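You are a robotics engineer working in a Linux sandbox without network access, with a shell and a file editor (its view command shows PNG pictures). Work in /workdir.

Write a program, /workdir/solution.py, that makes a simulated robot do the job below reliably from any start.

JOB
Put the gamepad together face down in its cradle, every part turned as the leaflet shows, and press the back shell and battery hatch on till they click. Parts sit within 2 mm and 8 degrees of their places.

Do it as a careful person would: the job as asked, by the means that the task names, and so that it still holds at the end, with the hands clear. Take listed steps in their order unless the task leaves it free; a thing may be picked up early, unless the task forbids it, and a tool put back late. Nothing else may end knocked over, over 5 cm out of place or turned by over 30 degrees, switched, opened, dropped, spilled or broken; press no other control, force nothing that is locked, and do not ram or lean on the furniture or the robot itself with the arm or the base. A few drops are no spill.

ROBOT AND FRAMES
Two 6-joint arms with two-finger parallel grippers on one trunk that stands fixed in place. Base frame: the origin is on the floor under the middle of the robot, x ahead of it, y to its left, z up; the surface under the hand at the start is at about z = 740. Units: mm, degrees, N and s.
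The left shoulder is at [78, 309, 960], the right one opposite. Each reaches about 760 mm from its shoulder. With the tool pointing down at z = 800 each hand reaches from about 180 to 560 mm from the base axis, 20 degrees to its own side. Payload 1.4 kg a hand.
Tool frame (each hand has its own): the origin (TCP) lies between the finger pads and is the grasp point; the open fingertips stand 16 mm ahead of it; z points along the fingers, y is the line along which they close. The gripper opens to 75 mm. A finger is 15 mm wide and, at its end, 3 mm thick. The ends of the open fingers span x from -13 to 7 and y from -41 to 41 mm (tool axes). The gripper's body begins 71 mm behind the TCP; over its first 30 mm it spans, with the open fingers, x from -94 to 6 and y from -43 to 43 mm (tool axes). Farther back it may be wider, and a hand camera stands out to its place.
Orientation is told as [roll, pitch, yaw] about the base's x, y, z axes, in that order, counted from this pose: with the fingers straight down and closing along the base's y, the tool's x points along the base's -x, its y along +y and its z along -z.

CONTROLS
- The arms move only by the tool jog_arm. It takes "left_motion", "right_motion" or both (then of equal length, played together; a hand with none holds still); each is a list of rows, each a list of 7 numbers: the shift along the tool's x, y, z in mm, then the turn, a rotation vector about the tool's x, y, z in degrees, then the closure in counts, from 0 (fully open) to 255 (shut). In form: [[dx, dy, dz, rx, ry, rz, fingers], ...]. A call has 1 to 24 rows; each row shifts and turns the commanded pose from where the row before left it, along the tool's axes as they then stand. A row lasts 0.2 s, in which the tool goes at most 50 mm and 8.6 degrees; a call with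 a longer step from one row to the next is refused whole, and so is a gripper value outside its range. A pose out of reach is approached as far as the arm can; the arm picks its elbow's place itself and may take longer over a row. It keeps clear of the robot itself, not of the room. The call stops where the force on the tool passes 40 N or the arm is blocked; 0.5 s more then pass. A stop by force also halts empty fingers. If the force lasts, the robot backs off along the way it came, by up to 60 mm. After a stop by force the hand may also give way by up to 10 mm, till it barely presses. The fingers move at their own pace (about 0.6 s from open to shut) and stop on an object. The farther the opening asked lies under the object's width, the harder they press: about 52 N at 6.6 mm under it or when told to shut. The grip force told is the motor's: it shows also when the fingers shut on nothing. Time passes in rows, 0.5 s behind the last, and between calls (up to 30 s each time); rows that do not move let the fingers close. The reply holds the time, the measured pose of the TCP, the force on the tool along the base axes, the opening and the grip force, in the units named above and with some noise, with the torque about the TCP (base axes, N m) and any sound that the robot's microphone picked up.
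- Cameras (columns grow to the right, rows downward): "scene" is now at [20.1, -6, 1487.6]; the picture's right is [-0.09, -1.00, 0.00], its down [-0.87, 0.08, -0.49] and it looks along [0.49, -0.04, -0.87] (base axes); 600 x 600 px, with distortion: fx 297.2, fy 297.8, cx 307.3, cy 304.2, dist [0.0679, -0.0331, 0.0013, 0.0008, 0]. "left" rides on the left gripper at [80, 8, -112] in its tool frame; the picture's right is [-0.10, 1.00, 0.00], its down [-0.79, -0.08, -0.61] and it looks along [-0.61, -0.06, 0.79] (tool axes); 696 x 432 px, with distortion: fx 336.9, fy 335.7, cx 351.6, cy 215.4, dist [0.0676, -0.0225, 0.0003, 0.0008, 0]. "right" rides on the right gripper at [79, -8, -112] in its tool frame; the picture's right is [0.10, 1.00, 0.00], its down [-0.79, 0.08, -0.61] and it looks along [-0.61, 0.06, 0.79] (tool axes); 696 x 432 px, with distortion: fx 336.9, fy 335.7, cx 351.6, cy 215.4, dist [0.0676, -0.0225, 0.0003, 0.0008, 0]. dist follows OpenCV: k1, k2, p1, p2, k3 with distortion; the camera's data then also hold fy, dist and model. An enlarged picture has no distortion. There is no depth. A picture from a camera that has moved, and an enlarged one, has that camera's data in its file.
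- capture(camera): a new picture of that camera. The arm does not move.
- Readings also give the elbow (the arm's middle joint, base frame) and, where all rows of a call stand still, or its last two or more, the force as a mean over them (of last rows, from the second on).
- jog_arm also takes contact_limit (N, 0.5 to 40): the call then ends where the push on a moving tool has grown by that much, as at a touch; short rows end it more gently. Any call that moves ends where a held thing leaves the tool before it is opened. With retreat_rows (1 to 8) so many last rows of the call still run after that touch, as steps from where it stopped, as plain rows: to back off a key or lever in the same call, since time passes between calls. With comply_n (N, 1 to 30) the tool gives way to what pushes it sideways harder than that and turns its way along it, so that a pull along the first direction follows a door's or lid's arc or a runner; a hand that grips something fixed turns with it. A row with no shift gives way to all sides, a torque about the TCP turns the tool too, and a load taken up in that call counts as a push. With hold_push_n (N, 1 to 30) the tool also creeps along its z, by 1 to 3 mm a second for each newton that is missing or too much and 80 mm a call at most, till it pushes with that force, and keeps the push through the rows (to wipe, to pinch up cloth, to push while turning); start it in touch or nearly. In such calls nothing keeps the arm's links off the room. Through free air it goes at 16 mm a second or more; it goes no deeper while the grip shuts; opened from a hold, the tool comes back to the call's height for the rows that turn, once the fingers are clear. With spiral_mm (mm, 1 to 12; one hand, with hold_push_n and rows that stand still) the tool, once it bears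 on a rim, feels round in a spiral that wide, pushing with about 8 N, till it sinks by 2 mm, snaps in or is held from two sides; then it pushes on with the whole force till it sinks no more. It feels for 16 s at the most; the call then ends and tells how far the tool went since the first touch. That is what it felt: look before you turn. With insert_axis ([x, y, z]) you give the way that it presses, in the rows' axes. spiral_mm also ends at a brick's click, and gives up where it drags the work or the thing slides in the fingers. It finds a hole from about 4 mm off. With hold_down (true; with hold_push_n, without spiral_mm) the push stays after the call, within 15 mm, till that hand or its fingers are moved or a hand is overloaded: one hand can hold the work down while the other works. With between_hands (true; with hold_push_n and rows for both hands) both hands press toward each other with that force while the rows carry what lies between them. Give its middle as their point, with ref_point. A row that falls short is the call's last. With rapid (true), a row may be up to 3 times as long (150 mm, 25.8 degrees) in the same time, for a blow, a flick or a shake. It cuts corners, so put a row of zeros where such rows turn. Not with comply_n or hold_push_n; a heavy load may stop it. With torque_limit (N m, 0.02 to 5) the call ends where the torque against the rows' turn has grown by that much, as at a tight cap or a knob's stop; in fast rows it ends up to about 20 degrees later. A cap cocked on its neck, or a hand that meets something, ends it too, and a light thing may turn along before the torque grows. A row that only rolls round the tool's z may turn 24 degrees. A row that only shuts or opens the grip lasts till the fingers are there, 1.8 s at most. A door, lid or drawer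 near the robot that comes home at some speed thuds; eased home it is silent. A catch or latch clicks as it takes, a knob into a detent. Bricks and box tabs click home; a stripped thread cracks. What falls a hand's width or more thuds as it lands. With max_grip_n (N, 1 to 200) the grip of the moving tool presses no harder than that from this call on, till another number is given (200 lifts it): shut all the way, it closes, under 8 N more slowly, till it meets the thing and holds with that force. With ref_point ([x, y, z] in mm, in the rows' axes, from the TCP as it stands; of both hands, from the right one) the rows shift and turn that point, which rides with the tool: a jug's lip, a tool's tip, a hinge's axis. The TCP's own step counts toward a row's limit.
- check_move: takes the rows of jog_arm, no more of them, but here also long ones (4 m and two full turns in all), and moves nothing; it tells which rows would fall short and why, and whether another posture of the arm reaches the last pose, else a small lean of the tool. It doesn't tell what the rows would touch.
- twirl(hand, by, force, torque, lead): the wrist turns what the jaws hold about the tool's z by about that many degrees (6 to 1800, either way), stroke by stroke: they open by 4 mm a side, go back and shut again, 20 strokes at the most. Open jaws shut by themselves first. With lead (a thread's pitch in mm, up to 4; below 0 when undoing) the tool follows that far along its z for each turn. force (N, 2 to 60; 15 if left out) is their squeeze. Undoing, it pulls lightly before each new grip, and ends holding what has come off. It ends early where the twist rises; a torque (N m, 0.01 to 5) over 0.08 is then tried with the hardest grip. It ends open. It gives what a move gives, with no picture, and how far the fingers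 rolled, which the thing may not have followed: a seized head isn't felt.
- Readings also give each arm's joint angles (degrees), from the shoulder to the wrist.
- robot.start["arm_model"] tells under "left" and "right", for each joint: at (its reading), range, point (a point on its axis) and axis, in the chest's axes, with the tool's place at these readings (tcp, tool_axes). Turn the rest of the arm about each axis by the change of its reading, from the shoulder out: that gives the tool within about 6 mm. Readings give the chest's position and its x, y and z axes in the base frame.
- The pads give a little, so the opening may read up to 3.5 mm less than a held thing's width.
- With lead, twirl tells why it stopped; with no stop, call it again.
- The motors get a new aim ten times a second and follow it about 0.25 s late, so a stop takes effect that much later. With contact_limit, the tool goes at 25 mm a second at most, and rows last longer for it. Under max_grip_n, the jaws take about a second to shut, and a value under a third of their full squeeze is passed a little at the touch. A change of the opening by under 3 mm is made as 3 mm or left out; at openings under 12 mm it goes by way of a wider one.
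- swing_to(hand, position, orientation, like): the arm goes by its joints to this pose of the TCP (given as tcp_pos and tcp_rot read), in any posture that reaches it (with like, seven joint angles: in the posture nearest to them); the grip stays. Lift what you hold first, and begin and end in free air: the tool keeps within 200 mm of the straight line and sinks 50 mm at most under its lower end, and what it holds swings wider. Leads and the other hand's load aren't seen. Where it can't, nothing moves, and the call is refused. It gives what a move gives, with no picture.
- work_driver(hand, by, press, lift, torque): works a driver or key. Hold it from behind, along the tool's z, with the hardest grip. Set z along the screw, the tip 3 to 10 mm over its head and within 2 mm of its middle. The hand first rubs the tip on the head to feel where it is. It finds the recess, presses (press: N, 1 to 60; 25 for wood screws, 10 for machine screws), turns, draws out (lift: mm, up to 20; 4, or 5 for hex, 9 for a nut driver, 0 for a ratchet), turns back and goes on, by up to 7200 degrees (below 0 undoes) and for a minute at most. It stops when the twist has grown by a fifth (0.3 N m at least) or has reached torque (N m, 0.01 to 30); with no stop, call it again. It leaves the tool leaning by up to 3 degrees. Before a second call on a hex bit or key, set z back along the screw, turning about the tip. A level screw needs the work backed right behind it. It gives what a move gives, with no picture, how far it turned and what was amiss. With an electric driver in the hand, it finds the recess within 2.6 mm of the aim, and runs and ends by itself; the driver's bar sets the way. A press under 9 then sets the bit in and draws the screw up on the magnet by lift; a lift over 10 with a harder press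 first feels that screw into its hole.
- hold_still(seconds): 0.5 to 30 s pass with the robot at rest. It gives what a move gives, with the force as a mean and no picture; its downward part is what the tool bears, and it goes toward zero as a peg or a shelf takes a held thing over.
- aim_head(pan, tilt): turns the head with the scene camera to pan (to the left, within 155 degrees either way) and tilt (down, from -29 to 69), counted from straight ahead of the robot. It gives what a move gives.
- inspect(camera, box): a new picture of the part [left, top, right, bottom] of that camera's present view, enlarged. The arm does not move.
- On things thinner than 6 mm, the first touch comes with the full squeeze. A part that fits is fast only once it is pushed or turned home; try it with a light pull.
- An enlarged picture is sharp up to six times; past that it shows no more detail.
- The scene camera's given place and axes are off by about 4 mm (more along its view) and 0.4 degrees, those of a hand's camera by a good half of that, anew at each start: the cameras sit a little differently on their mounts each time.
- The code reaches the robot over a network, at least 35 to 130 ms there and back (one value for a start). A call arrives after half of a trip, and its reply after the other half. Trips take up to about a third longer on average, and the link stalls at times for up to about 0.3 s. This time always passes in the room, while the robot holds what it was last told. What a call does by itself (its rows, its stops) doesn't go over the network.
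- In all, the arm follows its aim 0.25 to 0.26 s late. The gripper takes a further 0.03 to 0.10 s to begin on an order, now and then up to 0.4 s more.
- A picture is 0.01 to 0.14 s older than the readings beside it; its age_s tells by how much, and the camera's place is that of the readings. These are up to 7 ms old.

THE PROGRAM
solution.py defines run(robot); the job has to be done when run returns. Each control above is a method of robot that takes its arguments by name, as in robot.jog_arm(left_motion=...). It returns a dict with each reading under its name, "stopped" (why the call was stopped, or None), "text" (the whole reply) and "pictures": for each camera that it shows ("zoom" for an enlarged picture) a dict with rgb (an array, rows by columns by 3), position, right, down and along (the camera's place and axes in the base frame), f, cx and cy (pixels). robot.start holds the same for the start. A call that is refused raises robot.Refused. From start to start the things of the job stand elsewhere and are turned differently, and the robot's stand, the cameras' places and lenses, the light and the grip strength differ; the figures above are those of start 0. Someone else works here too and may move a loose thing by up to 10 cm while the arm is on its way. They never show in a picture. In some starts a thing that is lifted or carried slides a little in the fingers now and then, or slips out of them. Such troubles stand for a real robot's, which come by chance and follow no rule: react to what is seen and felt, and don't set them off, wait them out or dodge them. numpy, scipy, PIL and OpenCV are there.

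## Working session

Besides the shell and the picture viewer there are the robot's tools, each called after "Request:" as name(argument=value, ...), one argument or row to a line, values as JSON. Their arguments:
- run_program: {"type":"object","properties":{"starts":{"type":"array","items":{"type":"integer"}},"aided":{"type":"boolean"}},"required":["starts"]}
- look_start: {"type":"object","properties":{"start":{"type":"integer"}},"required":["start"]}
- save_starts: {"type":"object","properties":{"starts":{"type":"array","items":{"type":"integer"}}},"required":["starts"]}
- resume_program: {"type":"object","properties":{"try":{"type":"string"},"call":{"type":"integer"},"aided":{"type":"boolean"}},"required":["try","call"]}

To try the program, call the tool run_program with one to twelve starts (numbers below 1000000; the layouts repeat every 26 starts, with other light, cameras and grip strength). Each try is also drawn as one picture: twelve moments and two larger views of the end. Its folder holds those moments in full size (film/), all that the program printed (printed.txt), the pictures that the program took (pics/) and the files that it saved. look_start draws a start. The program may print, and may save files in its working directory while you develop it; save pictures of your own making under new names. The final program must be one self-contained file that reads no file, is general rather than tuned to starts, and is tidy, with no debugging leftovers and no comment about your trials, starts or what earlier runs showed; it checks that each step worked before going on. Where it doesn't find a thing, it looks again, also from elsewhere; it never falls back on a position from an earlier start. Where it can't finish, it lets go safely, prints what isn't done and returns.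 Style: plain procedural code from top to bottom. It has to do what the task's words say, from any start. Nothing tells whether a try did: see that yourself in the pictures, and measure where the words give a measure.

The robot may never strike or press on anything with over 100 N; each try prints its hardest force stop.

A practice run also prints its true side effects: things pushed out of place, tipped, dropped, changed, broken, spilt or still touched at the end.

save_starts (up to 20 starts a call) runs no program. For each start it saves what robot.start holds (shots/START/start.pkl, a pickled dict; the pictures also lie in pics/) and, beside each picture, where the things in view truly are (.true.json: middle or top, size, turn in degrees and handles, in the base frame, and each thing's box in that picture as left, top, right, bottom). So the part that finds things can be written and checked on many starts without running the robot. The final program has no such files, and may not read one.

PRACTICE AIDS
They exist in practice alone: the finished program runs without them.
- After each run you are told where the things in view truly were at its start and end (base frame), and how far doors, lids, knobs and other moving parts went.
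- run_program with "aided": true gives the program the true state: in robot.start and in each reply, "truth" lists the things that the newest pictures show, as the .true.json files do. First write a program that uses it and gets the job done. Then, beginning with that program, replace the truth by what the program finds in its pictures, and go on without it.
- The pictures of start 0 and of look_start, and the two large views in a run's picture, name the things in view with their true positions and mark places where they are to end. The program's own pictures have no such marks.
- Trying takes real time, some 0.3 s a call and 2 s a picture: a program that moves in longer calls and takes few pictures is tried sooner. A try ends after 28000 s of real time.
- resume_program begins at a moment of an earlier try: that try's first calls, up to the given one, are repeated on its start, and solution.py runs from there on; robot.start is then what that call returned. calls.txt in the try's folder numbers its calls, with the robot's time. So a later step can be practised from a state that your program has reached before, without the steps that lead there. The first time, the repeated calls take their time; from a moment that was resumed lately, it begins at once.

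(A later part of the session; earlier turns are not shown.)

```bash
cd /workdir && cat src/a_* src/b_* src/c_*
```

```text
"""Assemble the gamepad in its cradle, in the leaflet's order.

Parts are found by fitting shape models to the edges in camera pictures. Each arm is first
calibrated on the front shell. Every part is then picked up, measured in the fingers against the
shell, lowered into its place and checked there. Units are mm and degrees; poses are 4x4 matrices.
"""
import functools
import itertools

import cv2
import numpy as np
from scipy.optimize import least_squares
from scipy.spatial import ConvexHull
from scipy.spatial.transform import Rotation


# ---------------------------------------------------------------- geometry

def spin(axis, angle):
    """Rotation (or an array of them) about axis 0, 1 or 2."""
    c, s = np.cos(np.radians(angle)), np.sin(np.radians(angle))
    i, j = (axis + 1) % 3, (axis + 2) % 3
    R = np.zeros(np.shape(angle) + (3, 3))
    R[..., axis, axis], R[..., i, i], R[..., j, j], R[..., i, j], R[..., j, i] = 1, c, c, -s, s
    return R


def frame(R, p=(0, 0, 0)):
    T = np.zeros(np.shape(R)[:-2] + (4, 4))
    T[..., :3, :3], T[..., :3, 3], T[..., 3, 3] = R, p, 1
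    return T


def at(x=0, y=0, z=0, yaw=0):
    return frame(spin(2, yaw), (x, y, z))


def inv(T):
    return np.linalg.inv(T)


def carry(T, points):
    return np.asarray(points, float) @ T[:3, :3].T + T[:3, 3]


def norm(v):
    return np.linalg.norm(v, axis=-1)


def rotation(vector):
    return Rotation.from_rotvec(vector, degrees=True).as_matrix()


def rotvec(R):
    return Rotation.from_matrix(R).as_rotvec(degrees=True)


def shifted(T, change):
    """T moved by change[:3] and turned about its own origin by change[3:], both in world axes."""
    return frame(rotation(change[3:]) @ T[:3, :3], T[:3, 3] + change[:3])


def offset(T, origin):
    """The change that `shifted` needs to make T from origin."""
    return np.r_[T[:3, 3] - origin[:3, 3], rotvec(T[:3, :3] @ origin[:3, :3].T)]


def raised(T, height):
    return at(z=height) @ T


# ---------------------------------------------------------------- arms

SIDE = {'left': 1, 'right': -1}
DOWN = np.diag([-1., 1, -1])
LOWEST = np.array([-148, -88, 16, -88, 2, -118.])
HIGHEST = np.array([148, 118, 175, 88, 178, 118.])
UPPER_ARM, FOREARM, WRIST_DROP, WRIST_TO_TCP = 264, (245, 0, 60), (0, 0, -74), (-44, 0, -166.3)
ARMS = {}


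class Failure(Exception):
    """A step that did not work."""


def chain(hand, q):
    """Tool pose at joint angles q, with a point on each joint's axis and that axis."""
    base = spin(2, q[0])
    first = np.array([60, 300. * SIDE[hand], 960])
    shoulder = first + base @ [20, 0, 0]
    elbow = shoulder + base @ spin(1, q[1]) @ [0, 0, UPPER_ARM]
    fourth = elbow + base @ spin(1, q[1] + q[2] - 90) @ FOREARM
    link = base @ spin(1, q[1] + q[2] + q[3] - 180)
    wrist = fourth + link @ WRIST_DROP
    R = link @ spin(0, 90 - q[4]) @ spin(2, -q[5])
    points = np.array([first, shoulder, elbow, fourth, wrist, wrist])
    axes = np.array([[0, 0, 1], base[:, 1], base[:, 1], base[:, 1], -link[:, 0], -R[:, 2]])
    return frame(R @ DOWN, wrist + R @ WRIST_TO_TCP), points, axes


def forward(hand, q):
    return chain(hand, q)[0]


def inverse(hand, T):
    """Joint angles for a tool pose (or an array of them); NaN where the arm is too short."""
    R = T[..., :3, :3] @ DOWN
    wrist = T[..., :3, 3] - R @ WRIST_TO_TCP - [60, 300 * SIDE[hand], 960]
    pan = np.degrees(np.arctan2(wrist[..., 1], wrist[..., 0]))
    R = spin(2, -pan) @ R
    lean = np.degrees(np.arctan2(R[..., 0, 2], R[..., 2, 2]))
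    R = spin(1, -lean) @ R
    roll = np.degrees(np.arctan2(-R[..., 1, 2], R[..., 2, 2]))
    twist = np.degrees(np.arctan2(R[..., 0, 1], R[..., 0, 0]))
    drop = spin(1, lean) @ WRIST_DROP
    out, up = norm(wrist[..., :2]) - 20 - drop[..., 0], wrist[..., 2] - drop[..., 2]
    fore = norm(FOREARM)
    cosine = (out ** 2 + up ** 2 - UPPER_ARM ** 2 - fore ** 2) / (2 * UPPER_ARM * fore)
    bend = np.arccos(np.where(abs(cosine) < 1, cosine, np.nan))
    shoulder = np.degrees(np.arctan2(out, up) - np.arctan2(fore * np.sin(bend), UPPER_ARM + fore * np.cos(bend)))
    elbow = np.degrees(bend + np.arctan2(FOREARM[2], FOREARM[0]))
    return np.stack([pan, shoulder, elbow, lean + 180 - shoulder - elbow, 90 - roll, twist], -1)


def leeway(q):
    """Degrees left to the nearest joint limit; negative out of reach."""
    return np.nan_to_num(np.minimum(q - LOWEST, HIGHEST - q).min(-1), nan=-99)


def jacobian(hand, q, point):
    """Shift of a point that rides on the tool, and turn of the tool, per degree of each joint."""
    _, points, axes = chain(hand, q)
    return np.vstack([np.radians(np.cross(axes, point - points)).T, axes.T])


def load(hand, q):
    """Rough torque of the arm's own weight on each joint, N m."""
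    T, points, axes = chain(hand, q)
    centres = np.vstack([points[0], (points[1:4] + points[2:5]) / 2, points[4], carry(T, [-40, 0, -100])])
    masses = np.triu(np.tile([0, 1.47, 0.98, 0.47, 0.4, 0.7], (6, 1)))
    moment = masses @ centres - masses.sum(1)[:, None] * points
    return (axes * np.cross(moment, [0, 0, -9.81e-3])).sum(1)


def tool(point, yaw, pitch):
    """Tool pose with the fingers down, turned by yaw and leaning forward by pitch."""
    return frame(spin(2, yaw) @ spin(1, -pitch) @ DOWN, point)


def read_pose(reply, hand):
    R = Rotation.from_euler('xyz', reply[hand + '_tcp_rot'], degrees=True).as_matrix()
    return frame(R @ DOWN, reply[hand + '_tcp_pos'])


def told_camera(picture):
    u, _, vt = np.linalg.svd(np.c_[picture['right'], picture['down'], picture['along']])
    return frame(u @ vt, picture['position'])


# The motors' readings differ from the true pose. The correction holds: each joint's offset, its
# backlash and its give under load, a shift of the arm's base, and the error of the camera's mount.
OFFSET, BACKLASH, GIVE, BASE, MOUNT = slice(0, 6), slice(6, 12), slice(12, 18), slice(18, 21), slice(21, 27)
USUAL_CORRECTION = np.r_[np.zeros(6), 0.15, 0.02, 0.02, 0.02, 0.05, 0.05, np.zeros(15)]
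CORRECTION_SPREAD = np.r_[np.full(6, 2.5), np.full(6, 0.05), 0.01, 0.03, 0.03, 0.3, 0.3, 0.1,
                          6, 6, 2, 2.5, 2.5, 2.5, 0.25, 0.25, 0.25]


def start_arms(robot):
    for hand in SIDE:
        T = read_pose(robot.start, hand)
        ARMS[hand] = dict(aim=T, q=inverse(hand, T), lash=np.zeros(6), trim=np.zeros((2, 6)), closure=0,
                          opening=robot.start[hand + '_grip_width'], correction=USUAL_CORRECTION.copy(),
                          mount=inv(T) @ told_camera(robot.start['pictures'][hand]), held=None)


def track(hand, T):
    """Take over a reading; 'lash' tells against which side of its backlash each joint lies."""
    arm, q = ARMS[hand], inverse(hand, T)
    if not np.isnan(q).any():
        arm['lash'] = np.clip(arm['lash'] + (q - arm['q']) / 0.15, -1, 1)
        arm['q'] = q


def corrected(hand, q, lash, correction):
    true = q + correction[OFFSET] - correction[BACKLASH] * lash + correction[GIVE] * load(hand, q)
    return at(*correction[BASE]) @ forward(hand, true)


def tool_pose(hand):
    arm = ARMS[hand]
    return corrected(hand, arm['q'], arm['lash'], arm['correction'])


def mount(hand):
    return shifted(ARMS[hand]['mount'], ARMS[hand]['correction'][MOUNT])


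def joints_for(hand, T):
    """Motor angles that bring the tool truly to T (or to an array of poses), but for the load."""
    correction = ARMS[hand]['correction']
    return inverse(hand, at(*-correction[BASE]) @ T) - correction[OFFSET]


def exact_joints(hand, T):
    arm, q = ARMS[hand], joints_for(hand, T)
    if leeway(q) < 0:
        raise Failure('a pose is out of reach')
    q = q - arm['correction'][GIVE] * load(hand, q)
    return q + arm['correction'][BACKLASH] * np.clip(arm['lash'] + (q - arm['q']) / 0.15, -1, 1)


def command(robot, hand, aims, **options):
    """Send joint commands as rows, rounded as the robot rounds them. Tells whether all of them ran."""
    arm = ARMS[hand]
    for first in range(0, len(aims), 24):
        rows = []
        for q in aims[first:first + 24]:
            step = inv(arm['aim']) @ forward(hand, np.clip(q, LOWEST, HIGHEST))
            shift, turn = step[:3, 3].round(1), rotvec(step[:3, :3]).round(2)
            arm['aim'] = arm['aim'] @ frame(rotation(turn), shift)
            rows.append([*shift.tolist(), *turn.tolist(), arm['closure']])
        reply = arm['reply'] = robot.jog_arm(**{hand + '_motion': rows}, **options)
        track(hand, read_pose(reply, hand))
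        arm['opening'] = reply[hand + '_grip_width']
        if reply['stopped'] or 'out of reach' in reply['text']:
            arm['aim'] = read_pose(reply, hand)
            return False
    return True


def in_rows(hand, aims):
    """Fill in commands so that no step is longer than a row may be."""
    rows, last = [], inverse(hand, ARMS[hand]['aim'])
    for q in aims:
        change = offset(forward(hand, q), forward(hand, last))
        count = int(max(norm(change[:3]) / 47, norm(change[3:]) / 8.1)) + 1
        rows += list(np.linspace(last, q, count + 1)[1:])
        last = q
    return rows


def friction(hand, q, way):
    """How far each joint's command must lead it when it moves that way (+1 or -1)."""
    width = np.array([0.3, 0.42, 0.68, 0.45, 0.7, 0.6]) + [0, 0.09, 0, 0.3, 0, 0] * abs(load(hand, q))
    return way * width + np.where(way > 0, *ARMS[hand]['trim'])


def follow(robot, hand, path, learn=True):
    """Take the motors through a list of joint angles, leading each by its friction."""
    arm = ARMS[hand]
    aims, way, turned = [], np.zeros(6), arm['q'].copy()
    aim = inverse(hand, arm['aim'])
    for q in path:
        moved = (abs(q - turned) > 0.08) | (way * (q - turned) > 0)
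        way, turned = np.where(moved, np.sign(q - turned), way), np.where(moved, q, turned)
        aim = np.where(moved, q + friction(hand, q, way), aim)
        aims.append(aim)
    before = arm['q']
    if not command(robot, hand, in_rows(hand, aims + [aim])):
        raise Failure('the arm was stopped')
    if learn:
        miss = np.clip(path[-1] - arm['q'], -0.5, 0.5) * (way * (arm['q'] - before) > 1)
        arm['trim'] += 0.2 * miss * [way > 0, way < 0]


def glide(robot, hand, goals, pace=15, learn=True):
    """Move the tool in straight lines through poses, `pace` mm a row."""
    path, T = [], tool_pose(hand)
    for goal in goals:
        change = offset(goal, T)
        count = int(max(norm(change[:3]) / pace, norm(change[3:]) / 5)) + 1
        path += [exact_joints(hand, shifted(T, change * k / count)) for k in range(1, count + 1)]
        T = goal
    follow(robot, hand, path, learn)


def inch(robot, hand, point, change, weights):
    """Make a small move of a point on the tool with as few joints as will do, since each joint that
    starts to slip adds scatter. Tells whether any move was worth making."""
    arm = ARMS[hand]
    J, wish = jacobian(hand, arm['q'], point) * weights[:, None], change * weights
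    scatter = (J ** 2).sum(0) * np.array([0.15, 0.08, 0.12, 0.09, 0.09, 0.1]) ** 2
    least, steps = wish @ wish, None
    for used in map(np.array, itertools.product((0, 1), repeat=6)):
        K = J * used
        dq = np.linalg.solve(K.T @ K + 0.01 * np.eye(6), K.T @ wish)
        cost = ((wish - K @ dq) ** 2).sum() + scatter @ used + 0.01 * dq @ dq
        if cost < least - 1e-6:
            least, steps = cost, dq
    if steps is None:
        return False
    way, aim = np.sign(steps), inverse(hand, arm['aim'])
    goal = arm['q'] + steps + arm['correction'][BACKLASH] * (way - arm['lash']) * abs(way)
    ahead = np.maximum(way * (goal + friction(hand, goal, way) - aim), 0.7 * abs(steps))
    count = int(norm(change[:3]) / 2) + 2
    rest = ahead * np.minimum(abs(steps) / np.maximum(ahead, 1e-6), 1)
    aims = [aim + way * (ahead - rest * (1 - k / count)) for k in range(1, count + 1)]
    if not command(robot, hand, in_rows(hand, aims + aims[-1:])):
        raise Failure('the arm was stopped')
    return True


def set_fingers(robot, hand, opening, rows=1, **options):
    ARMS[hand]['closure'] = int(np.clip(round(255 * (1 - opening / 75)), 0, 255))
    command(robot, hand, [inverse(hand, ARMS[hand]['aim'])] * rows, **options)


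# ---------------------------------------------------------------- shape models

def level(outline, z):
    return np.c_[outline, np.full(len(outline), float(z))]


def circle(x, y, radius, count=32):
    angles = np.arange(count) * 2 * np.pi / count
    return np.c_[x + radius * np.cos(angles), y + radius * np.sin(angles)]


def rectangle(x, y, length, width, radius=0):
    arc = np.linspace(0, np.pi / 2, 5 if radius else 1)
    corners = [np.c_[x + i * (length / 2 - radius) + radius * np.cos(arc + k * np.pi / 2),
                     y + j * (width / 2 - radius) + radius * np.sin(arc + k * np.pi / 2)]
               for k, (i, j) in enumerate(((1, 1), (-1, 1), (-1, -1), (1, -1)))]
    return np.vstack(corners)


def cross(x, y, reach, half):
    arm = np.array([(half, -half), (reach, -half), (reach, half)])
    return np.vstack([arm @ spin(2, 90 * k)[:2, :2].T for k in range(4)]) + [x, y]


def inset(outline, distance):
    along = np.roll(outline, -1, 0) - outline
    normal = along[:, ::-1] * [-1, 1] / norm(along)[:, None]
    mitre = normal + np.roll(normal, 1, 0)
    return outline + distance * mitre / (mitre * normal).sum(1)[:, None]


def solid(points, colour=None, drawn=True):
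    """A convex piece. An edge is: its ends, its two faces' normals, whether it is a crease, and how
    deep it lies in a hole."""
    points = np.asarray(points, float)
    hull, edges = ConvexHull(points), []
    for i, (corners, neighbours) in enumerate(zip(hull.simplices, hull.neighbors)):
        for k, j in enumerate(neighbours):
            a, b = hull.equations[i, :3], hull.equations[j, :3]
            if drawn and i < j and a @ b < 0.99999:
                edges.append(np.r_[points[corners[k - 1]], points[corners[k - 2]], a, b, a @ b < 0.6, 0])
    unique = np.unique(hull.equations.round(3), axis=0, return_index=True)[1]
    return dict(points=points[hull.vertices], planes=hull.equations[unique], edges=np.reshape(edges, (-1, 14)),
                faces=points[hull.simplices], normals=hull.equations[:, :3], colour=colour)


def prism(outline, bottom, top, colour=None, drawn=True):
    return solid(np.vstack([level(outline, bottom), level(outline, top)]), colour, drawn)


def lathe(x, y, profile, count=32):
    return np.vstack([level(circle(x, y, radius, count), z) for radius, z in profile])


def block(centre, size, radius=0):
    """The corners of a box, with its edges rounded by radius."""
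    steps = np.radians([0, 30, 60, 90] if radius > 1 else [0, 45, 90] if radius else [0])
    arc = [(np.cos(a) * np.cos(b), np.sin(a) * np.cos(b), np.sin(b)) for a in steps for b in steps]
    signs = np.array(list(itertools.product((1, -1), repeat=3)))
    return ((np.array(size) / 2 - radius + radius * np.array(arc)) * signs[:, None]).reshape(-1, 3) + centre


def loft(rings):
    """The edges of a body that is given by its outlines from the bottom to the top."""
    rings = np.array(rings)
    ahead = np.roll(rings, -1, 1)
    normals = np.cross(ahead[:-1] - rings[:-1], rings[1:] - rings[:-1])
    up = np.tile([0., 0, 1], (1, rings.shape[1], 1))
    normals = np.vstack([-up, normals / norm(normals)[..., None], up])
    level_edges = np.dstack([rings, ahead, normals[:-1], normals[1:]])
    rising_edges = np.dstack([rings[:-1], rings[1:], normals[1:-1], np.roll(normals[1:-1], 1, 1)])
    edges = np.vstack([level_edges, rising_edges]).reshape(-1, 12)
    return np.c_[edges, (edges[:, 6:9] * edges[:, 9:]).sum(1) < 0.6, np.zeros(len(edges))]


def line(points, normal=(0, 0, 1), closed=True, sunk=0):
    """Edges drawn on a face."""
    edges = np.c_[points, np.roll(points, -1, 0), np.tile(np.r_[normal, normal, 1, sunk], (len(points), 1))]
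    return edges if closed else edges[:-1]


def ring(x, y, radius, z, up=1):
    return line(level(circle(x, y, radius, 16), z), (0, 0, up))


def surface(piece, spacing):
    """Points spread over a convex piece, with their normals."""
    points, normals = [], []
    for (a, b, c), normal in zip(piece['faces'], piece['normals']):
        count = int(1.5 * max(norm(a - b), norm(b - c), norm(c - a)) / spacing) + 1
        i, j = np.triu_indices(count + 1)
        points.append(a + np.outer(i, b - a) / count + np.outer(j - i, c - a) / count)
        normals.append(np.tile(normal, (len(i), 1)))
    points, normals = np.vstack([piece['points']] + points), np.vstack([0 * piece['points']] + normals)
    kept = np.unique(np.round(points / spacing), axis=0, return_index=True)[1]
    return points[kept], normals[kept]


def shape(solids, lines=(), holes=()):
    points = np.vstack([s['points'] for s in solids])
    return dict(solids=solids, points=points, edges=np.vstack([s['edges'] for s in solids] + list(lines)),
                holes=[np.float32(hole) for hole in holes], planes=np.vstack([s['planes'] for s in solids]),
                first=np.cumsum([0] + [len(s['planes']) for s in solids[:-1]]), radius=norm(points).max())


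def hidden(model, points, eye, shrink=0.12):
    """Which points the model hides from the eye."""
    planes = np.float32(model['planes'])
    a = np.float32(points) @ planes[:, :3].T + planes[:, 3] + np.float32(shrink)
    b = planes[:, :3] @ np.float32(eye) + planes[:, 3] + np.float32(shrink)
    crossing = a / (a - b + np.float32(1e-9))
    enters = np.maximum.reduceat(np.where(a > 0, np.where(b > 0, 2, crossing), 0), model['first'], axis=1)
    leaves = np.minimum.reduceat(np.where((a <= 0) & (b > 0), crossing, 1), model['first'], axis=1)
    return (enters < leaves).any(1)
```

```bash
cd /workdir && cat src/d1_* src/d2_* src/e_* src/f_*
```

```text
def finger(side):
    """A finger's pieces in the tool's frame, with its inner face at y = 0."""
    tip = [(7, 0, 15.55), (7, 2.17, 16), (7, 2.98, 14.94), (-4.1, 0, 15.55), (-4.1, 2.17, 16), (-5.1, 2.98, 14.94)]
    knee = [(7, 0, -11.9), (7, 7.71, -11.9), (-28.35, 0, -11.9), (-28.35, 4, -11.9)]
    root = [(7, 0, -45.3), (7, 21.5, -45.3), (-70, 0, -45.3), (-70, 6, -45.3)]
    heel = [(7, 0, -66), (7, 30, -66), (-94, 0, -66), (-94, 8, -66)]
    return [np.array(piece) * [1, side, 1] for piece in (tip + knee, knee + root, root + heel)]


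@functools.lru_cache(maxsize=500)
def gripper(opening):
    fingers = [solid(piece + [0, side * opening / 2, 0]) for side in (1, -1) for piece in finger(side)]
    model = shape(fingers + [prism(rectangle(-44, 0, 102, 90), -130, -64)])
    heights = model['edges'][:, [2, 5]]
    upright = (np.ptp(heights, axis=1) > 0.1) & (heights.min(1) > -46)
    model['edges'] = model['edges'][upright | (heights.min(1) > 14)]
    model['edges'][:, 12] = 0
    return model


def hand_points():
    """Points on the hand for clearance checks: close together on the fingertips, farther apart on the
    rest. The fourth column tells which way a point goes as the fingers open."""
    tips, rest = [], []
    for side in (1, -1):
        pieces = [solid(piece) for piece in finger(side)]
        fine, coarse = surface(pieces[0], 2.2)[0], np.vstack([surface(piece, 11)[0] for piece in pieces])
        tips.append(np.insert(fine[fine[:, 2] > -6], 3, side, axis=1))
        rest.append(np.insert(coarse[coarse[:, 2] < -10], 3, side, axis=1))
    camera = carry(frame(spin(1, -37.6), (87, 0, -121)), block((0, 0, 0), (24, 40, 24)))
    for piece, spacing in ((block((-44, 0, -80), (102, 90, 30)), 25), (block((-44, 0, -150), (60, 60, 110)), 40),
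                           (block((40, 0, -120), (80, 24, 10)), 16), (camera, 14)):
        rest.append(np.insert(surface(solid(piece), spacing)[0], 3, 0, axis=1))
    return np.float32(np.vstack(tips)), np.float32(np.vstack(rest))


TIP_POINTS, BODY_POINTS = hand_points()
PINCH = np.array([2, 0, 12.5])


# The front shell's frame: x toward the shoulder buttons, y to the left, z up from its inner face.
HALF_OUTLINE = np.array([
    (32.1, 26), (32, 45), (31.9, 56), (29.8, 64), (27.4, 67.9), (23.4, 72.6), (18.4, 75.5), (10.7, 78.1), (2, 79.8),
    (-12, 81.3), (-24, 82.4), (-33, 82.9), (-42, 82.7), (-54, 81.5), (-60.6, 79.5), (-67.1, 75.3), (-69.8, 71.3),
    (-71.4, 64.5), (-71.1, 60), (-68.3, 53.4), (-64.5, 49.5), (-57, 45.5), (-50, 42.2), (-41, 38.2), (-37, 35),
    (-34.1, 29.9), (-33.1, 22.5)])
OUTLINE = np.vstack([HALF_OUTLINE, HALF_OUTLINE[::-1] * [1, -1]])
BUTTON_HOLES = [(13, 46), (0, 59), (0, 33), (-13, 46)]
PINS = [(15, 61, 1.6, 12), (-15, 31, 1.6, 12), (10, 16, 1.6, 12), (27.5, 41, 1.6, 10), (-24.5, 30, 2, 18.4)]


def front_shell(walls=True):
    holes = [circle(x, y, 5.45) for x, y in BUTTON_HOLES + [(9, 0)]]
    holes += [rectangle(-6, 11, 5.5, 12.55), rectangle(-6, -11, 5.5, 12.55), cross(0, -46, 13.26, 4.58)]
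    lines = [line(level(hole, 0)) for hole in holes] + [line(level(hole, -3), sunk=3) for hole in holes]
    lines += [line(level(circle(x, y, radius), 0)) for x, y in BUTTON_HOLES for radius in (6.77, 7.54)]
    solids, lip, inner = [], inset(OUTLINE, 2.43), inset(OUTLINE, 3.95)
    for i in range(len(OUTLINE)):
        k = [i, (i + 1) % len(OUTLINE)]
        if OUTLINE[k, 0].min() > 31 and OUTLINE[k, 1].prod() > 0:
            continue
        solids += [prism(np.vstack([OUTLINE[k], inner[k]]), -3, 9, drawn=False),
                   prism(np.vstack([lip[k], inner[k]]), 8, 11.45, drawn=False)]
        if walls:
            rims = ((OUTLINE, 9), (lip, 9), (lip, 11.45), (inner, 11.45), (inner, 0))
            lines += [line(level(rim[k], z), closed=False) for rim, z in rims]
    for side in (1, -1):
        for x, y, radius, height in PINS:
            profile = [(radius, -0.5), (radius, height - 2), (0.6, height)]
            solids.append(solid(lathe(x, side * y, profile, 12), drawn=walls))
        a, b = rectangle(-43, side * 63, 18.7, 18.7), rectangle(-43, side * 63, 21.4, 21.4)
        solids += [prism(np.vstack([a[[i, i - 1]], b[[i, i - 1]]]), -0.5, 3.5, drawn=False) for i in range(4)]
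        lines += [line(level(rim, 0)) for rim in (a, b)]
    model = shape(solids, lines, holes)
    model['edges'] = model['edges'][model['edges'][:, [2, 5]].max(1) != -0.5]
    return model


SHELL, SHELL_HOLES = front_shell(), front_shell(walls=False)


# ---------------------------------------------------------------- the parts

# Each part's frame has the front shell's axes when the part is in its place.
COLOURS = dict(mat=(70, 110, 95), yellow=(190, 160, 35), green=(55, 120, 55), red=(170, 55, 50), purple=(85, 45, 125),
               white=(195, 195, 190), grey=(100, 100, 100), black=(50, 50, 50), pink=(190, 140, 160),
               blue=(140, 170, 200), slate=(68, 68, 75), board=(35, 85, 55), navy=(45, 48, 80), gold=(160, 125, 45),
               ochre=(180, 145, 45), label=(115, 115, 115))
BAY, BACK_TOP = -2.5, 14.8


def button(colour):
    return shape([solid(lathe(0, 0, [(3.47, -7.05), (5.2, -5), (5.2, 1)]), colour),
                  solid(lathe(0, 0, [(6.6, 0), (6.6, 6.45), (6.05, 7)]), colour)])


def menu_button():
    return shape([solid(block((0, 0, -1.55), (4.9, 11.9, 9.1), 1.28), 'grey'),
                  solid(block((0, 0, 3.4), (8.95, 14.97, 6.8), 0.7), 'grey')])


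def direction_pad():
    arms = [solid(block((0, 0, -2), size, 1.29), 'black') for size in ((25.8, 8.65, 10), (8.65, 25.8, 10))]
    return shape(arms + [solid(lathe(0, 0, [(15.47, 0), (15.47, 6.4), (14.85, 7)]), 'black')])


def shoulder_button():
    return shape([prism(rectangle(-2, 0, 8.04, 26, 0.87), -6.48, 6.48, 'black'),
                  solid(block((3.9, 0, 0), (3.8, 25.7, 12.7), 1.6), 'black')],
                 [ring(-3, 0, 2.04, 6.48), ring(-3, 0, 2.04, -6.48, -1)])


def contact_pad(outline, colour, holes, dots, radius):
    return shape([prism(outline, -2.5, 2.5, colour)], [ring(x, y, radius, 2.5) for x, y in dots] +
                 [ring(x, y, 2.11, 2.5 * up, up) for x, y in holes for up in (1, -1)])


def motor():
    weight, disc = block((-13, 0, 2), (6.07, 12.4, 6.07), 3.03), lathe(0, 0, [(5.55, 8), (5.55, 9.66)], 16)
    return shape([solid(block((0, 0, 0), (18.04, 18.04, 15.95), 2.93), 'black'), solid(weight, 'gold'),
                  solid(disc @ spin(1, 90).T), prism(rectangle(0, 0, 12.04, 12.04), 7, 8, 'label')])


def circuit_board():
    board = prism(rectangle(0, 0, 50, 128, 3.3), -1.6, 0, 'board')
    board['edges'] = board['edges'][board['edges'][:, [2, 5]].min(1) == 0]
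    tops = ((-21.95, 0, 6, 23.8, 3.7, 'white'), (20.85, 0, 7, 17.7, 3.2, None), (0, 0, 13.9, 13.9, 1.55, 'black'),
            (3, -35, 13.95, 18, 1.9, None))
    return shape([board] + [prism(rectangle(*top[:4]), -0.5, *top[4:]) for top in tops],
                 [ring(-20.5, y, 2.38, 0) for y in (30, -30)])


def back_shell():
    rings = [level(inset(OUTLINE, step), z) for step, z in ((0.3, 0), (0.3, 10.8), (1.7, 12.5), (5, BACK_TOP))]
    x, y = OUTLINE.T
    solids = [solid(np.vstack([r[some] for r in rings]), 'slate', drawn=False)
              for some in (x > -33.5, (y > 37) & (x < 5), (y < -37) & (x < 5))]
    outer, inner = rectangle(BAY, 0, 35.2, 52.6), rectangle(BAY, 0, 32.2, 50.4)
    solids += [prism(np.vstack([outer[[i, i - 1]], inner[[i, i - 1]]]), 14, 20.5, drawn=False) for i in range(4)]
    solids += [prism(rectangle(BAY, 0, 2.6, 51), 14, 21)]
    lines = [loft(rings), loft([level(outer, BACK_TOP), level(outer, 20.5)])]
    for side in (1, -1):
        lines += [line(level(cross(BAY + side * 8.74, -side * 18.1, 3.64, 1), 15)),
                  line(level(rectangle(BAY + side * 8.74, side * 18.1, 2, 7.28), 15))]
    return shape(solids, lines)


def cell():
    profiles = (([(6.3, -24.46), (7.08, -23.7), (7.08, 9.44)], 'navy'), ([(2.7, 23), (2.7, 25.25)], None),
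                ([(7.08, 9.44), (7.08, 23.7), (6.3, 24.46)], 'ochre'))
    return shape([solid(lathe(0, 0, profile) @ spin(0, -90).T, colour) for profile, colour in profiles])


def hatch():
    return shape([prism(rectangle(0, 0, 39.7, 58, 0.6), -8.3, 8.3, 'slate')],
                 [line(level(rectangle(0, y, 20, 1.3), 8.3)) for y in (-6, -2, 2, 6)])


def turns(axis, count):
    return spin(axis, np.arange(count) * 360 / count)


def grip(centre, axes, width, slack=2.5, cost=0):
    """Ways to pinch a part: where, along which axis, how wide it is there, how much higher the pinch
    may lie, and how unwelcome it is."""
    return [np.r_[centre, axis, width, slack, cost] for axis in axes]


def kind(model, colour, grips, symmetries, rests, entry, drop, lever, force=12):
    """entry: height over its place at which the part meets its guides; drop: from how high it may be
    let go; lever: distance of the guides from its middle; rests: the axes on which it can stand."""
    grips = np.array(grips)
    closing = grips[:, 3:6]
    across = np.cross(closing, [0.36, 0.48, 0.8])
    across = np.where(abs(closing[:, 2:]) < 0.5, np.cross(closing, [0, 0, 1]), across)
    across /= norm(across)[:, None]
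    R = np.stack([across, closing, np.cross(across, closing)], -1)[:, None] @ turns(1, 72)
    standing = dict(zip(('+z', '-z', '+y', '-y', '+x', '-x'), [*spin(0, [0, 180, 90, -90]), *spin(1, [-90, 90])]))
    lies = {}
    for lie in np.vstack([turns(2, 24) @ standing[up] for up in rests.split()]):
        lies.setdefault(min(tuple(same.round(2).ravel()) for same in lie @ symmetries), lie)
    spacing = max(2, model['radius'] / 9)
    skin = [(*surface(piece, spacing), piece['colour']) for piece in model['solids']]
    return dict(model=model, colour=colour, grips=grips, grasps=frame(R, grips[:, None, :3] - R @ PINCH),
                symmetries=frame(symmetries), lies=np.array(list(lies.values())), entry=entry, drop=drop, lever=lever,
                force=force, skin=np.vstack([s[0] for s in skin]), normals=np.vstack([s[1] for s in skin]),
                tints=np.vstack([np.tile(COLOURS.get(s[2], (0, 0, 0)), (len(s[0]), 1)) for s in skin]))


def catalogue():
    x, y, z = ([axis, -axis] for axis in np.eye(3))
    round_, one, all_ways = turns(2, 24)[:, 0], turns(2, 1), '+z -z +y -y +x -x'
    corners, dots = list(itertools.product((15, -15), repeat=2)), [(13, 0), (-13, 0), (0, 13), (0, -13)]
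    large = contact_pad(rectangle(0, 0, 40, 40, 7), 'pink', corners, dots, 3.2)
    small = contact_pad(rectangle(0, 0, 29, 42, 4), 'blue', [(8.5, 16), (8.5, -16)],
                        [(7.5, 0), (-7.5, 11), (-7.5, -11)], 2.8)
    board_grips = sum((grip((0, k, 0.3), x, 50, 1, abs(k) / 20) for k in (0, 20, -20)), [])
    kinds = {
        'back shell': kind(back_shell(), 'slate', grip((BAY, 0, 19), x, 35.2, 2) + grip((BAY, 0, 19), y, 52.6, 2),
                           one, '+z', 3, 0, 70, 30),
        'circuit board': kind(circuit_board(), 'board', board_grips + grip((-22, 0, 3), y, 23.8, 2, 1.5),
                              one, '+z', 6.5, 2, 35, 20),
        'hatch': kind(hatch(), 'slate', grip((0, 0, 3), x, 39.7, 3) + grip((0, 0, 3), y, 58, 3),
                      turns(2, 2), '+z', 7, 0, 30, 20),
        'large pad': kind(large, 'pink', grip((0, 0, 0), x + y, 40, 2), turns(2, 4), '+z -z', 5, 1.5, 21, 8),
        'small pad': kind(small, 'blue', grip((0, 0, 0), x, 29, 2) + grip((0, 0, 0), y, 42, 2),
                          one, '+z -z', 5, 1.5, 18, 8),
        'cell': kind(cell(), 'navy', grip((0, 0, 0), turns(1, 24)[:, 0], 14.2, 1.5) + grip((0, 0.4, 0), y, 49.7, 3, 0.5),
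                     turns(1, 24), '+z +y', 7, 4, 20),
        'direction pad': kind(direction_pad(), 'black', grip((0, 0, 3.5), round_, 31), turns(2, 4), '+z -z', 7.1, 3, 13),
        'motor': kind(motor(), 'black', grip((0, 0, 1), y, 18, 4) + grip((0, 0, 0), z, 16, 4) +
                      grip((-3.2, 0, 2), x, 25.7, 2, 3), one, '+z -z +y -y -x', 3.5, 1.5, 9),
        'shoulder button': kind(shoulder_button(), 'black', grip((0, 0, 0), x, 11.8, 5) + grip((-1, 0, 0), y, 26, 5),
                                turns(0, 2), all_ways, 10, 4, 10),
        'menu button': kind(menu_button(), 'grey', grip((0, 0, 3.4), x, 9) + grip((0, 0, 3.4), y, 15),
                            turns(2, 2), all_ways, 6.1, 2.5, 6)}
    for colour in ('yellow', 'green', 'red', 'purple', 'white'):
        kinds[colour + ' button'] = kind(button(colour), colour, grip((0, 0, 3.5), round_, 13.2), turns(2, 24),
                                         '+z -z +y', 7, 3, 0)
    return kinds


KINDS = catalogue()

# The leaflet's steps: each part and its place. The cells and the hatch go on the back shell.
STEPS = [('yellow button', at(13, 46)), ('green button', at(0, 59)), ('red button', at(0, 33)),
         ('purple button', at(-13, 46)), ('menu button', at(-6, 11)), ('menu button', at(-6, -11)),
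         ('white button', at(9, 0)), ('direction pad', at(0, -46)),
         ('shoulder button', at(30.5, 41, 6.5)), ('shoulder button', at(30.5, -41, 6.5)),
         ('large pad', at(0, 46, 9.5)), ('large pad', at(0, -46, 9.5)), ('small pad', at(1.5, 0, 9.5)),
         ('motor', at(-43, 63, 8)), ('motor', at(-43, -63, 8)), ('circuit board', at(-4, 0, 13.6)),
         ('back shell', at(0, 0, 9)),
         ('cell', at(BAY + 8.6, 0.4, BACK_TOP + 7.1, 180)), ('cell', at(BAY - 8.6, -0.4, BACK_TOP + 7.1)),
         ('hatch', at(BAY, 0, BACK_TOP + 8.3))]


# ---------------------------------------------------------------- pictures and fitting

def project(view, points):
    local = (np.atleast_2d(points) - view['pose'][:3, 3]) @ view['pose'][:3, :3]
    return local[:, :2] / np.maximum(local[:, 2:], 1) * view['f'] + view['centre']


def rays(view, pixels):
    x = (np.atleast_2d(pixels) - view['centre']) / view['f']
    return np.c_[x, np.ones(len(x))] @ view['pose'][:3, :3].T


def on_level(view, pixels, z):
    d = rays(view, pixels)
    return view['pose'][:3, 3] + d * (z - view['pose'][2, 3]) / d[:, 2:]


def snap(robot, camera, points, margin=0):
    """An enlarged picture that holds these points with a margin in mm round them."""
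    lens = robot.start['pictures'][camera]
    pose = tool_pose(camera) @ mount(camera) if camera in SIDE else STATION['head']
    local = carry(inv(pose), np.atleast_2d(points))
    x = local[:, :2] / np.maximum(local[:, 2:], 20)
    pixels = x * (1 + lens['dist'][0] * np.minimum((x ** 2).sum(1), 1))[:, None] * lens['f'] + [lens['cx'], lens['cy']]
    size = np.array(lens['rgb'].shape[1::-1])
    span = np.ptp(pixels, axis=0) + 2 * margin * lens['f'] / max(local[:, 2].mean(), 20)
    span = size * np.clip((span / size).max(), 1 / 6, 0.8)
    corner = np.clip((pixels.min(0) + pixels.max(0) - span) / 2, 0, size - span)
    picture = robot.inspect(camera=camera, box=[int(v) for v in np.r_[corner, corner + span]])['pictures']['zoom']
    view = dict(camera=camera, pose=told_camera(picture), f=picture['f'], size=size, blockers=[],
                centre=np.array([picture['cx'], picture['cy']]), rgb=np.asarray(picture['rgb']))
    if camera in SIDE:
        arm = ARMS[camera]
        track(camera, view['pose'] @ inv(arm['mount']))
        view.update(q=arm['q'], lash=arm['lash'], pose=tool_pose(camera) @ mount(camera), opening=arm['opening'],
                    blockers=[(gripper(arm['opening']), tool_pose(camera))])
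    return view


def smooth(view):
    if 'smooth' not in view:
        view['smooth'] = cv2.GaussianBlur(np.float32(view['rgb']), (0, 0), 0.9)
    return view['smooth']


def sample(image, pixels):
    pixels = np.float32(pixels).reshape(len(pixels), -1, 2)
    return cv2.remap(image, pixels, None, cv2.INTER_LINEAR, borderMode=cv2.BORDER_REPLICATE)


def in_sight(model, T, view, points, others):
    """Which points of a model show in the picture."""
    pixels = project(view, carry(T, points))
    seen = ((pixels > 3) & (pixels < view['size'] - 4)).all(1)
    eye = view['pose'][:3, 3]
    for body, pose, shrink in [(model, T, 0.12)] + [(body, pose, -0.5) for body, pose in view['blockers'] + list(others)]:
        toward, aside = T[:3, 3] - eye, pose[:3, 3] - eye
        if seen.any() and norm(np.cross(toward / norm(toward), aside)) < 1.3 * (model['radius'] + body['radius']):
            back = inv(pose)
            seen[seen] = ~hidden(body, carry(back @ T, points[seen]), carry(back, eye), shrink)
    return seen


def edge_points(model, T, view, others=(), gap=6, most=500):
    """Points along the model's visible edges, and the edges' directions, in the model's frame."""
    eye, edges = carry(inv(T), view['pose'][:3, 3]), model['edges']
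    sight = eye - edges[:, :3]
    first, second = (sight * edges[:, 6:9]).sum(1) > 0, (sight * edges[:, 9:12]).sum(1) > 0
    edges = edges[(first != second) | (first & (edges[:, 12] > 0))]
    a, b = project(view, carry(T, edges[:, :3])), project(view, carry(T, edges[:, 3:6]))
    inside = (np.maximum(a, b) > 0).all(1) & (np.minimum(a, b) < view['size']).all(1)
    edges, lengths = edges[inside], np.minimum(norm(a - b)[inside], 2000)
    ends = np.cumsum(lengths)
    gap = max(gap, lengths.sum() / most / 2)
    marks = np.arange(gap / 2, lengths.sum(), gap)
    k = np.searchsorted(ends, marks)
    edges, along = edges[k], edges[k, 3:6] - edges[k, :3]
    points = edges[:, 3:6] - along * ((ends[k] - marks) / lengths[k])[:, None]
    seen = in_sight(model, T, view, points, others)
    for i in np.nonzero(seen & (edges[:, 13] > 0))[0]:
        mouth = points[i] + (eye - points[i]) * edges[i, 13] / (eye[2] - points[i, 2])
        seen[i] = any(cv2.pointPolygonTest(hole, (mouth[0], mouth[1]), True) > 0.3 for hole in model['holes'])
    return points[seen], (along / norm(along)[:, None])[seen]


def edge_normals(view, points, directions):
    pixels = project(view, points)
    along = project(view, points + 0.1 * directions) - pixels
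    return pixels, along[:, ::-1] * [1, -1] / (norm(along)[:, None] + 1e-9)


def find_edges(view, pixels, normals, reach):
    """Where the picture has edges across each point's normal, and how clear they are (0 to 1)."""
    steps = np.arange(-reach - 1, reach + 2)[None, :, None] * normals[:, None]
    profile = sum(sample(smooth(view), (pixels + k * normals[:, ::-1] * [1, -1])[:, None] + steps) for k in (-2, 0, 2)) / 3
    slope = norm(profile[:, 2:] - profile[:, :-2]) / 2
    a, b, c = slope[:, :-2], slope[:, 1:-1], slope[:, 2:]
    peak = (b > a) & (b >= c)
    contrast = np.maximum(b - 0.4 * np.median(slope) - 0.2, 0) / (profile[:, 2:-2].mean(2) + 25)
    places = np.arange(1 - reach, reach) + peak * 0.5 * (a - c) / np.minimum(a - 2 * b + c, -1e-6)
    return places, peak * contrast / (contrast + 0.035)


def belief(*spreads):
    """Information matrix from the standard deviations of x, y, z and the three turns."""
    return np.diag(1 / np.array(spreads, float) ** 2)


def fit(model, T, views, prior, others=(), reaches=(10, 5, 2.5), expected=None, gap=6):
    """Refine a pose on the pictures' edges. Gives the pose, the share of the model's edges that the
    pictures bear out, and the information matrix."""
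    expected = T if expected is None else expected
    for reach in reaches:
        found = []
        for view in views:
            points, directions = edge_points(model, T, view, others, gap)
            if len(points) > 5:
                pixels, normals = edge_normals(view, carry(T, points), directions @ T[:3, :3].T)
                found.append((view, points, pixels, normals, *find_edges(view, pixels, normals, int(reach) + 3)))
        if not found:
            return expected, 0, prior
        for spread in np.maximum(reach / np.array([2, 2.5, 3.2, 4]), 0.8):
            information, pull, support = prior.copy(), -prior @ offset(T, expected), []
            for view, points, pixels, normals, places, clarity in found:
                world = carry(T, points)
                now, R = project(view, world), view['pose'][:3, :3]
                depth = (world - view['pose'][:3, 3]) @ R[:, 2]
                slope = np.c_[normals * view['f'], -((now - view['centre']) * normals).sum(1)] @ R.T / depth[:, None]
                J = np.c_[slope, np.radians(np.cross(world - T[:3, 3], slope))]
                misses = places - ((now - pixels) * normals).sum(1)[:, None]
                weights = clarity * np.exp(-0.5 * (misses / spread) ** 2)
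                best = np.arange(len(points)), weights.argmax(1)
                weight = 0.5 * weights[best] / spread ** 2
                information += J.T @ (J * weight[:, None])
                pull += J.T @ (weight * misses[best])
                support.append((clarity * np.exp(-0.5 * (misses / 1.3) ** 2)).max(1))
            T = shifted(T, np.linalg.solve(information, pull))
    return T, np.concatenate(support).mean(), information


def edge_map(view, scale):
    """Edge direction (as a doubled angle) and clarity for each pixel of a reduced picture."""
    if ('edges', scale) not in view:
        image = cv2.resize(np.log(smooth(view) + 25), None, fx=1 / scale, fy=1 / scale, interpolation=cv2.INTER_AREA)
        gx, gy = cv2.Sobel(image, -1, 1, 0) / 8, cv2.Sobel(image, -1, 0, 1) / 8
        xx, yy, xy = (gx * gx).sum(2), (gy * gy).sum(2), (gx * gy).sum(2)
        size = np.sqrt(xx + yy) + 1e-6
        view['edges', scale] = np.dstack([xx - yy, 2 * xy]) / (size * (size + 0.08))[..., None]
    return view['edges', scale]


def slide(model, T, view, reach, others=(), scale=2):
    """Shift a pose across the picture, by up to `reach` mm, to where its edges match best."""
    points, directions = edge_points(model, T, view, others, gap=2 * scale, most=120)
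    if len(points) < 6:
        return T, 0
    eye = view['pose'][:3, 3]
    r = int(reach * view['f'] / norm(T[:3, 3] - eye) / scale) + 1
    field = cv2.copyMakeBorder(edge_map(view, scale), *[r + 2] * 4, cv2.BORDER_CONSTANT)
    pixels, normals = edge_normals(view, carry(T, points), directions @ T[:3, :3].T)
    doubled = np.c_[normals[:, 0] ** 2 - normals[:, 1] ** 2, 2 * normals[:, 0] * normals[:, 1]].astype(np.float32)
    corners = np.round((pixels + 0.5) / scale - 0.5).astype(int) + 2
    votes = sum(field[v:v + 2 * r + 1, u:u + 2 * r + 1] @ d for (u, v), d in zip(corners, doubled)) / len(points)
    v, u = np.unravel_index(votes.argmax(), votes.shape)
    middle = pixels.mean(0)
    a, b = rays(view, [middle, middle + scale * np.array([u - r, v - r])])
    R = rotation(np.degrees(np.cross(a, b)) / norm(a) / norm(b))
    return frame(R, eye - R @ eye) @ T, votes[v, u]
```

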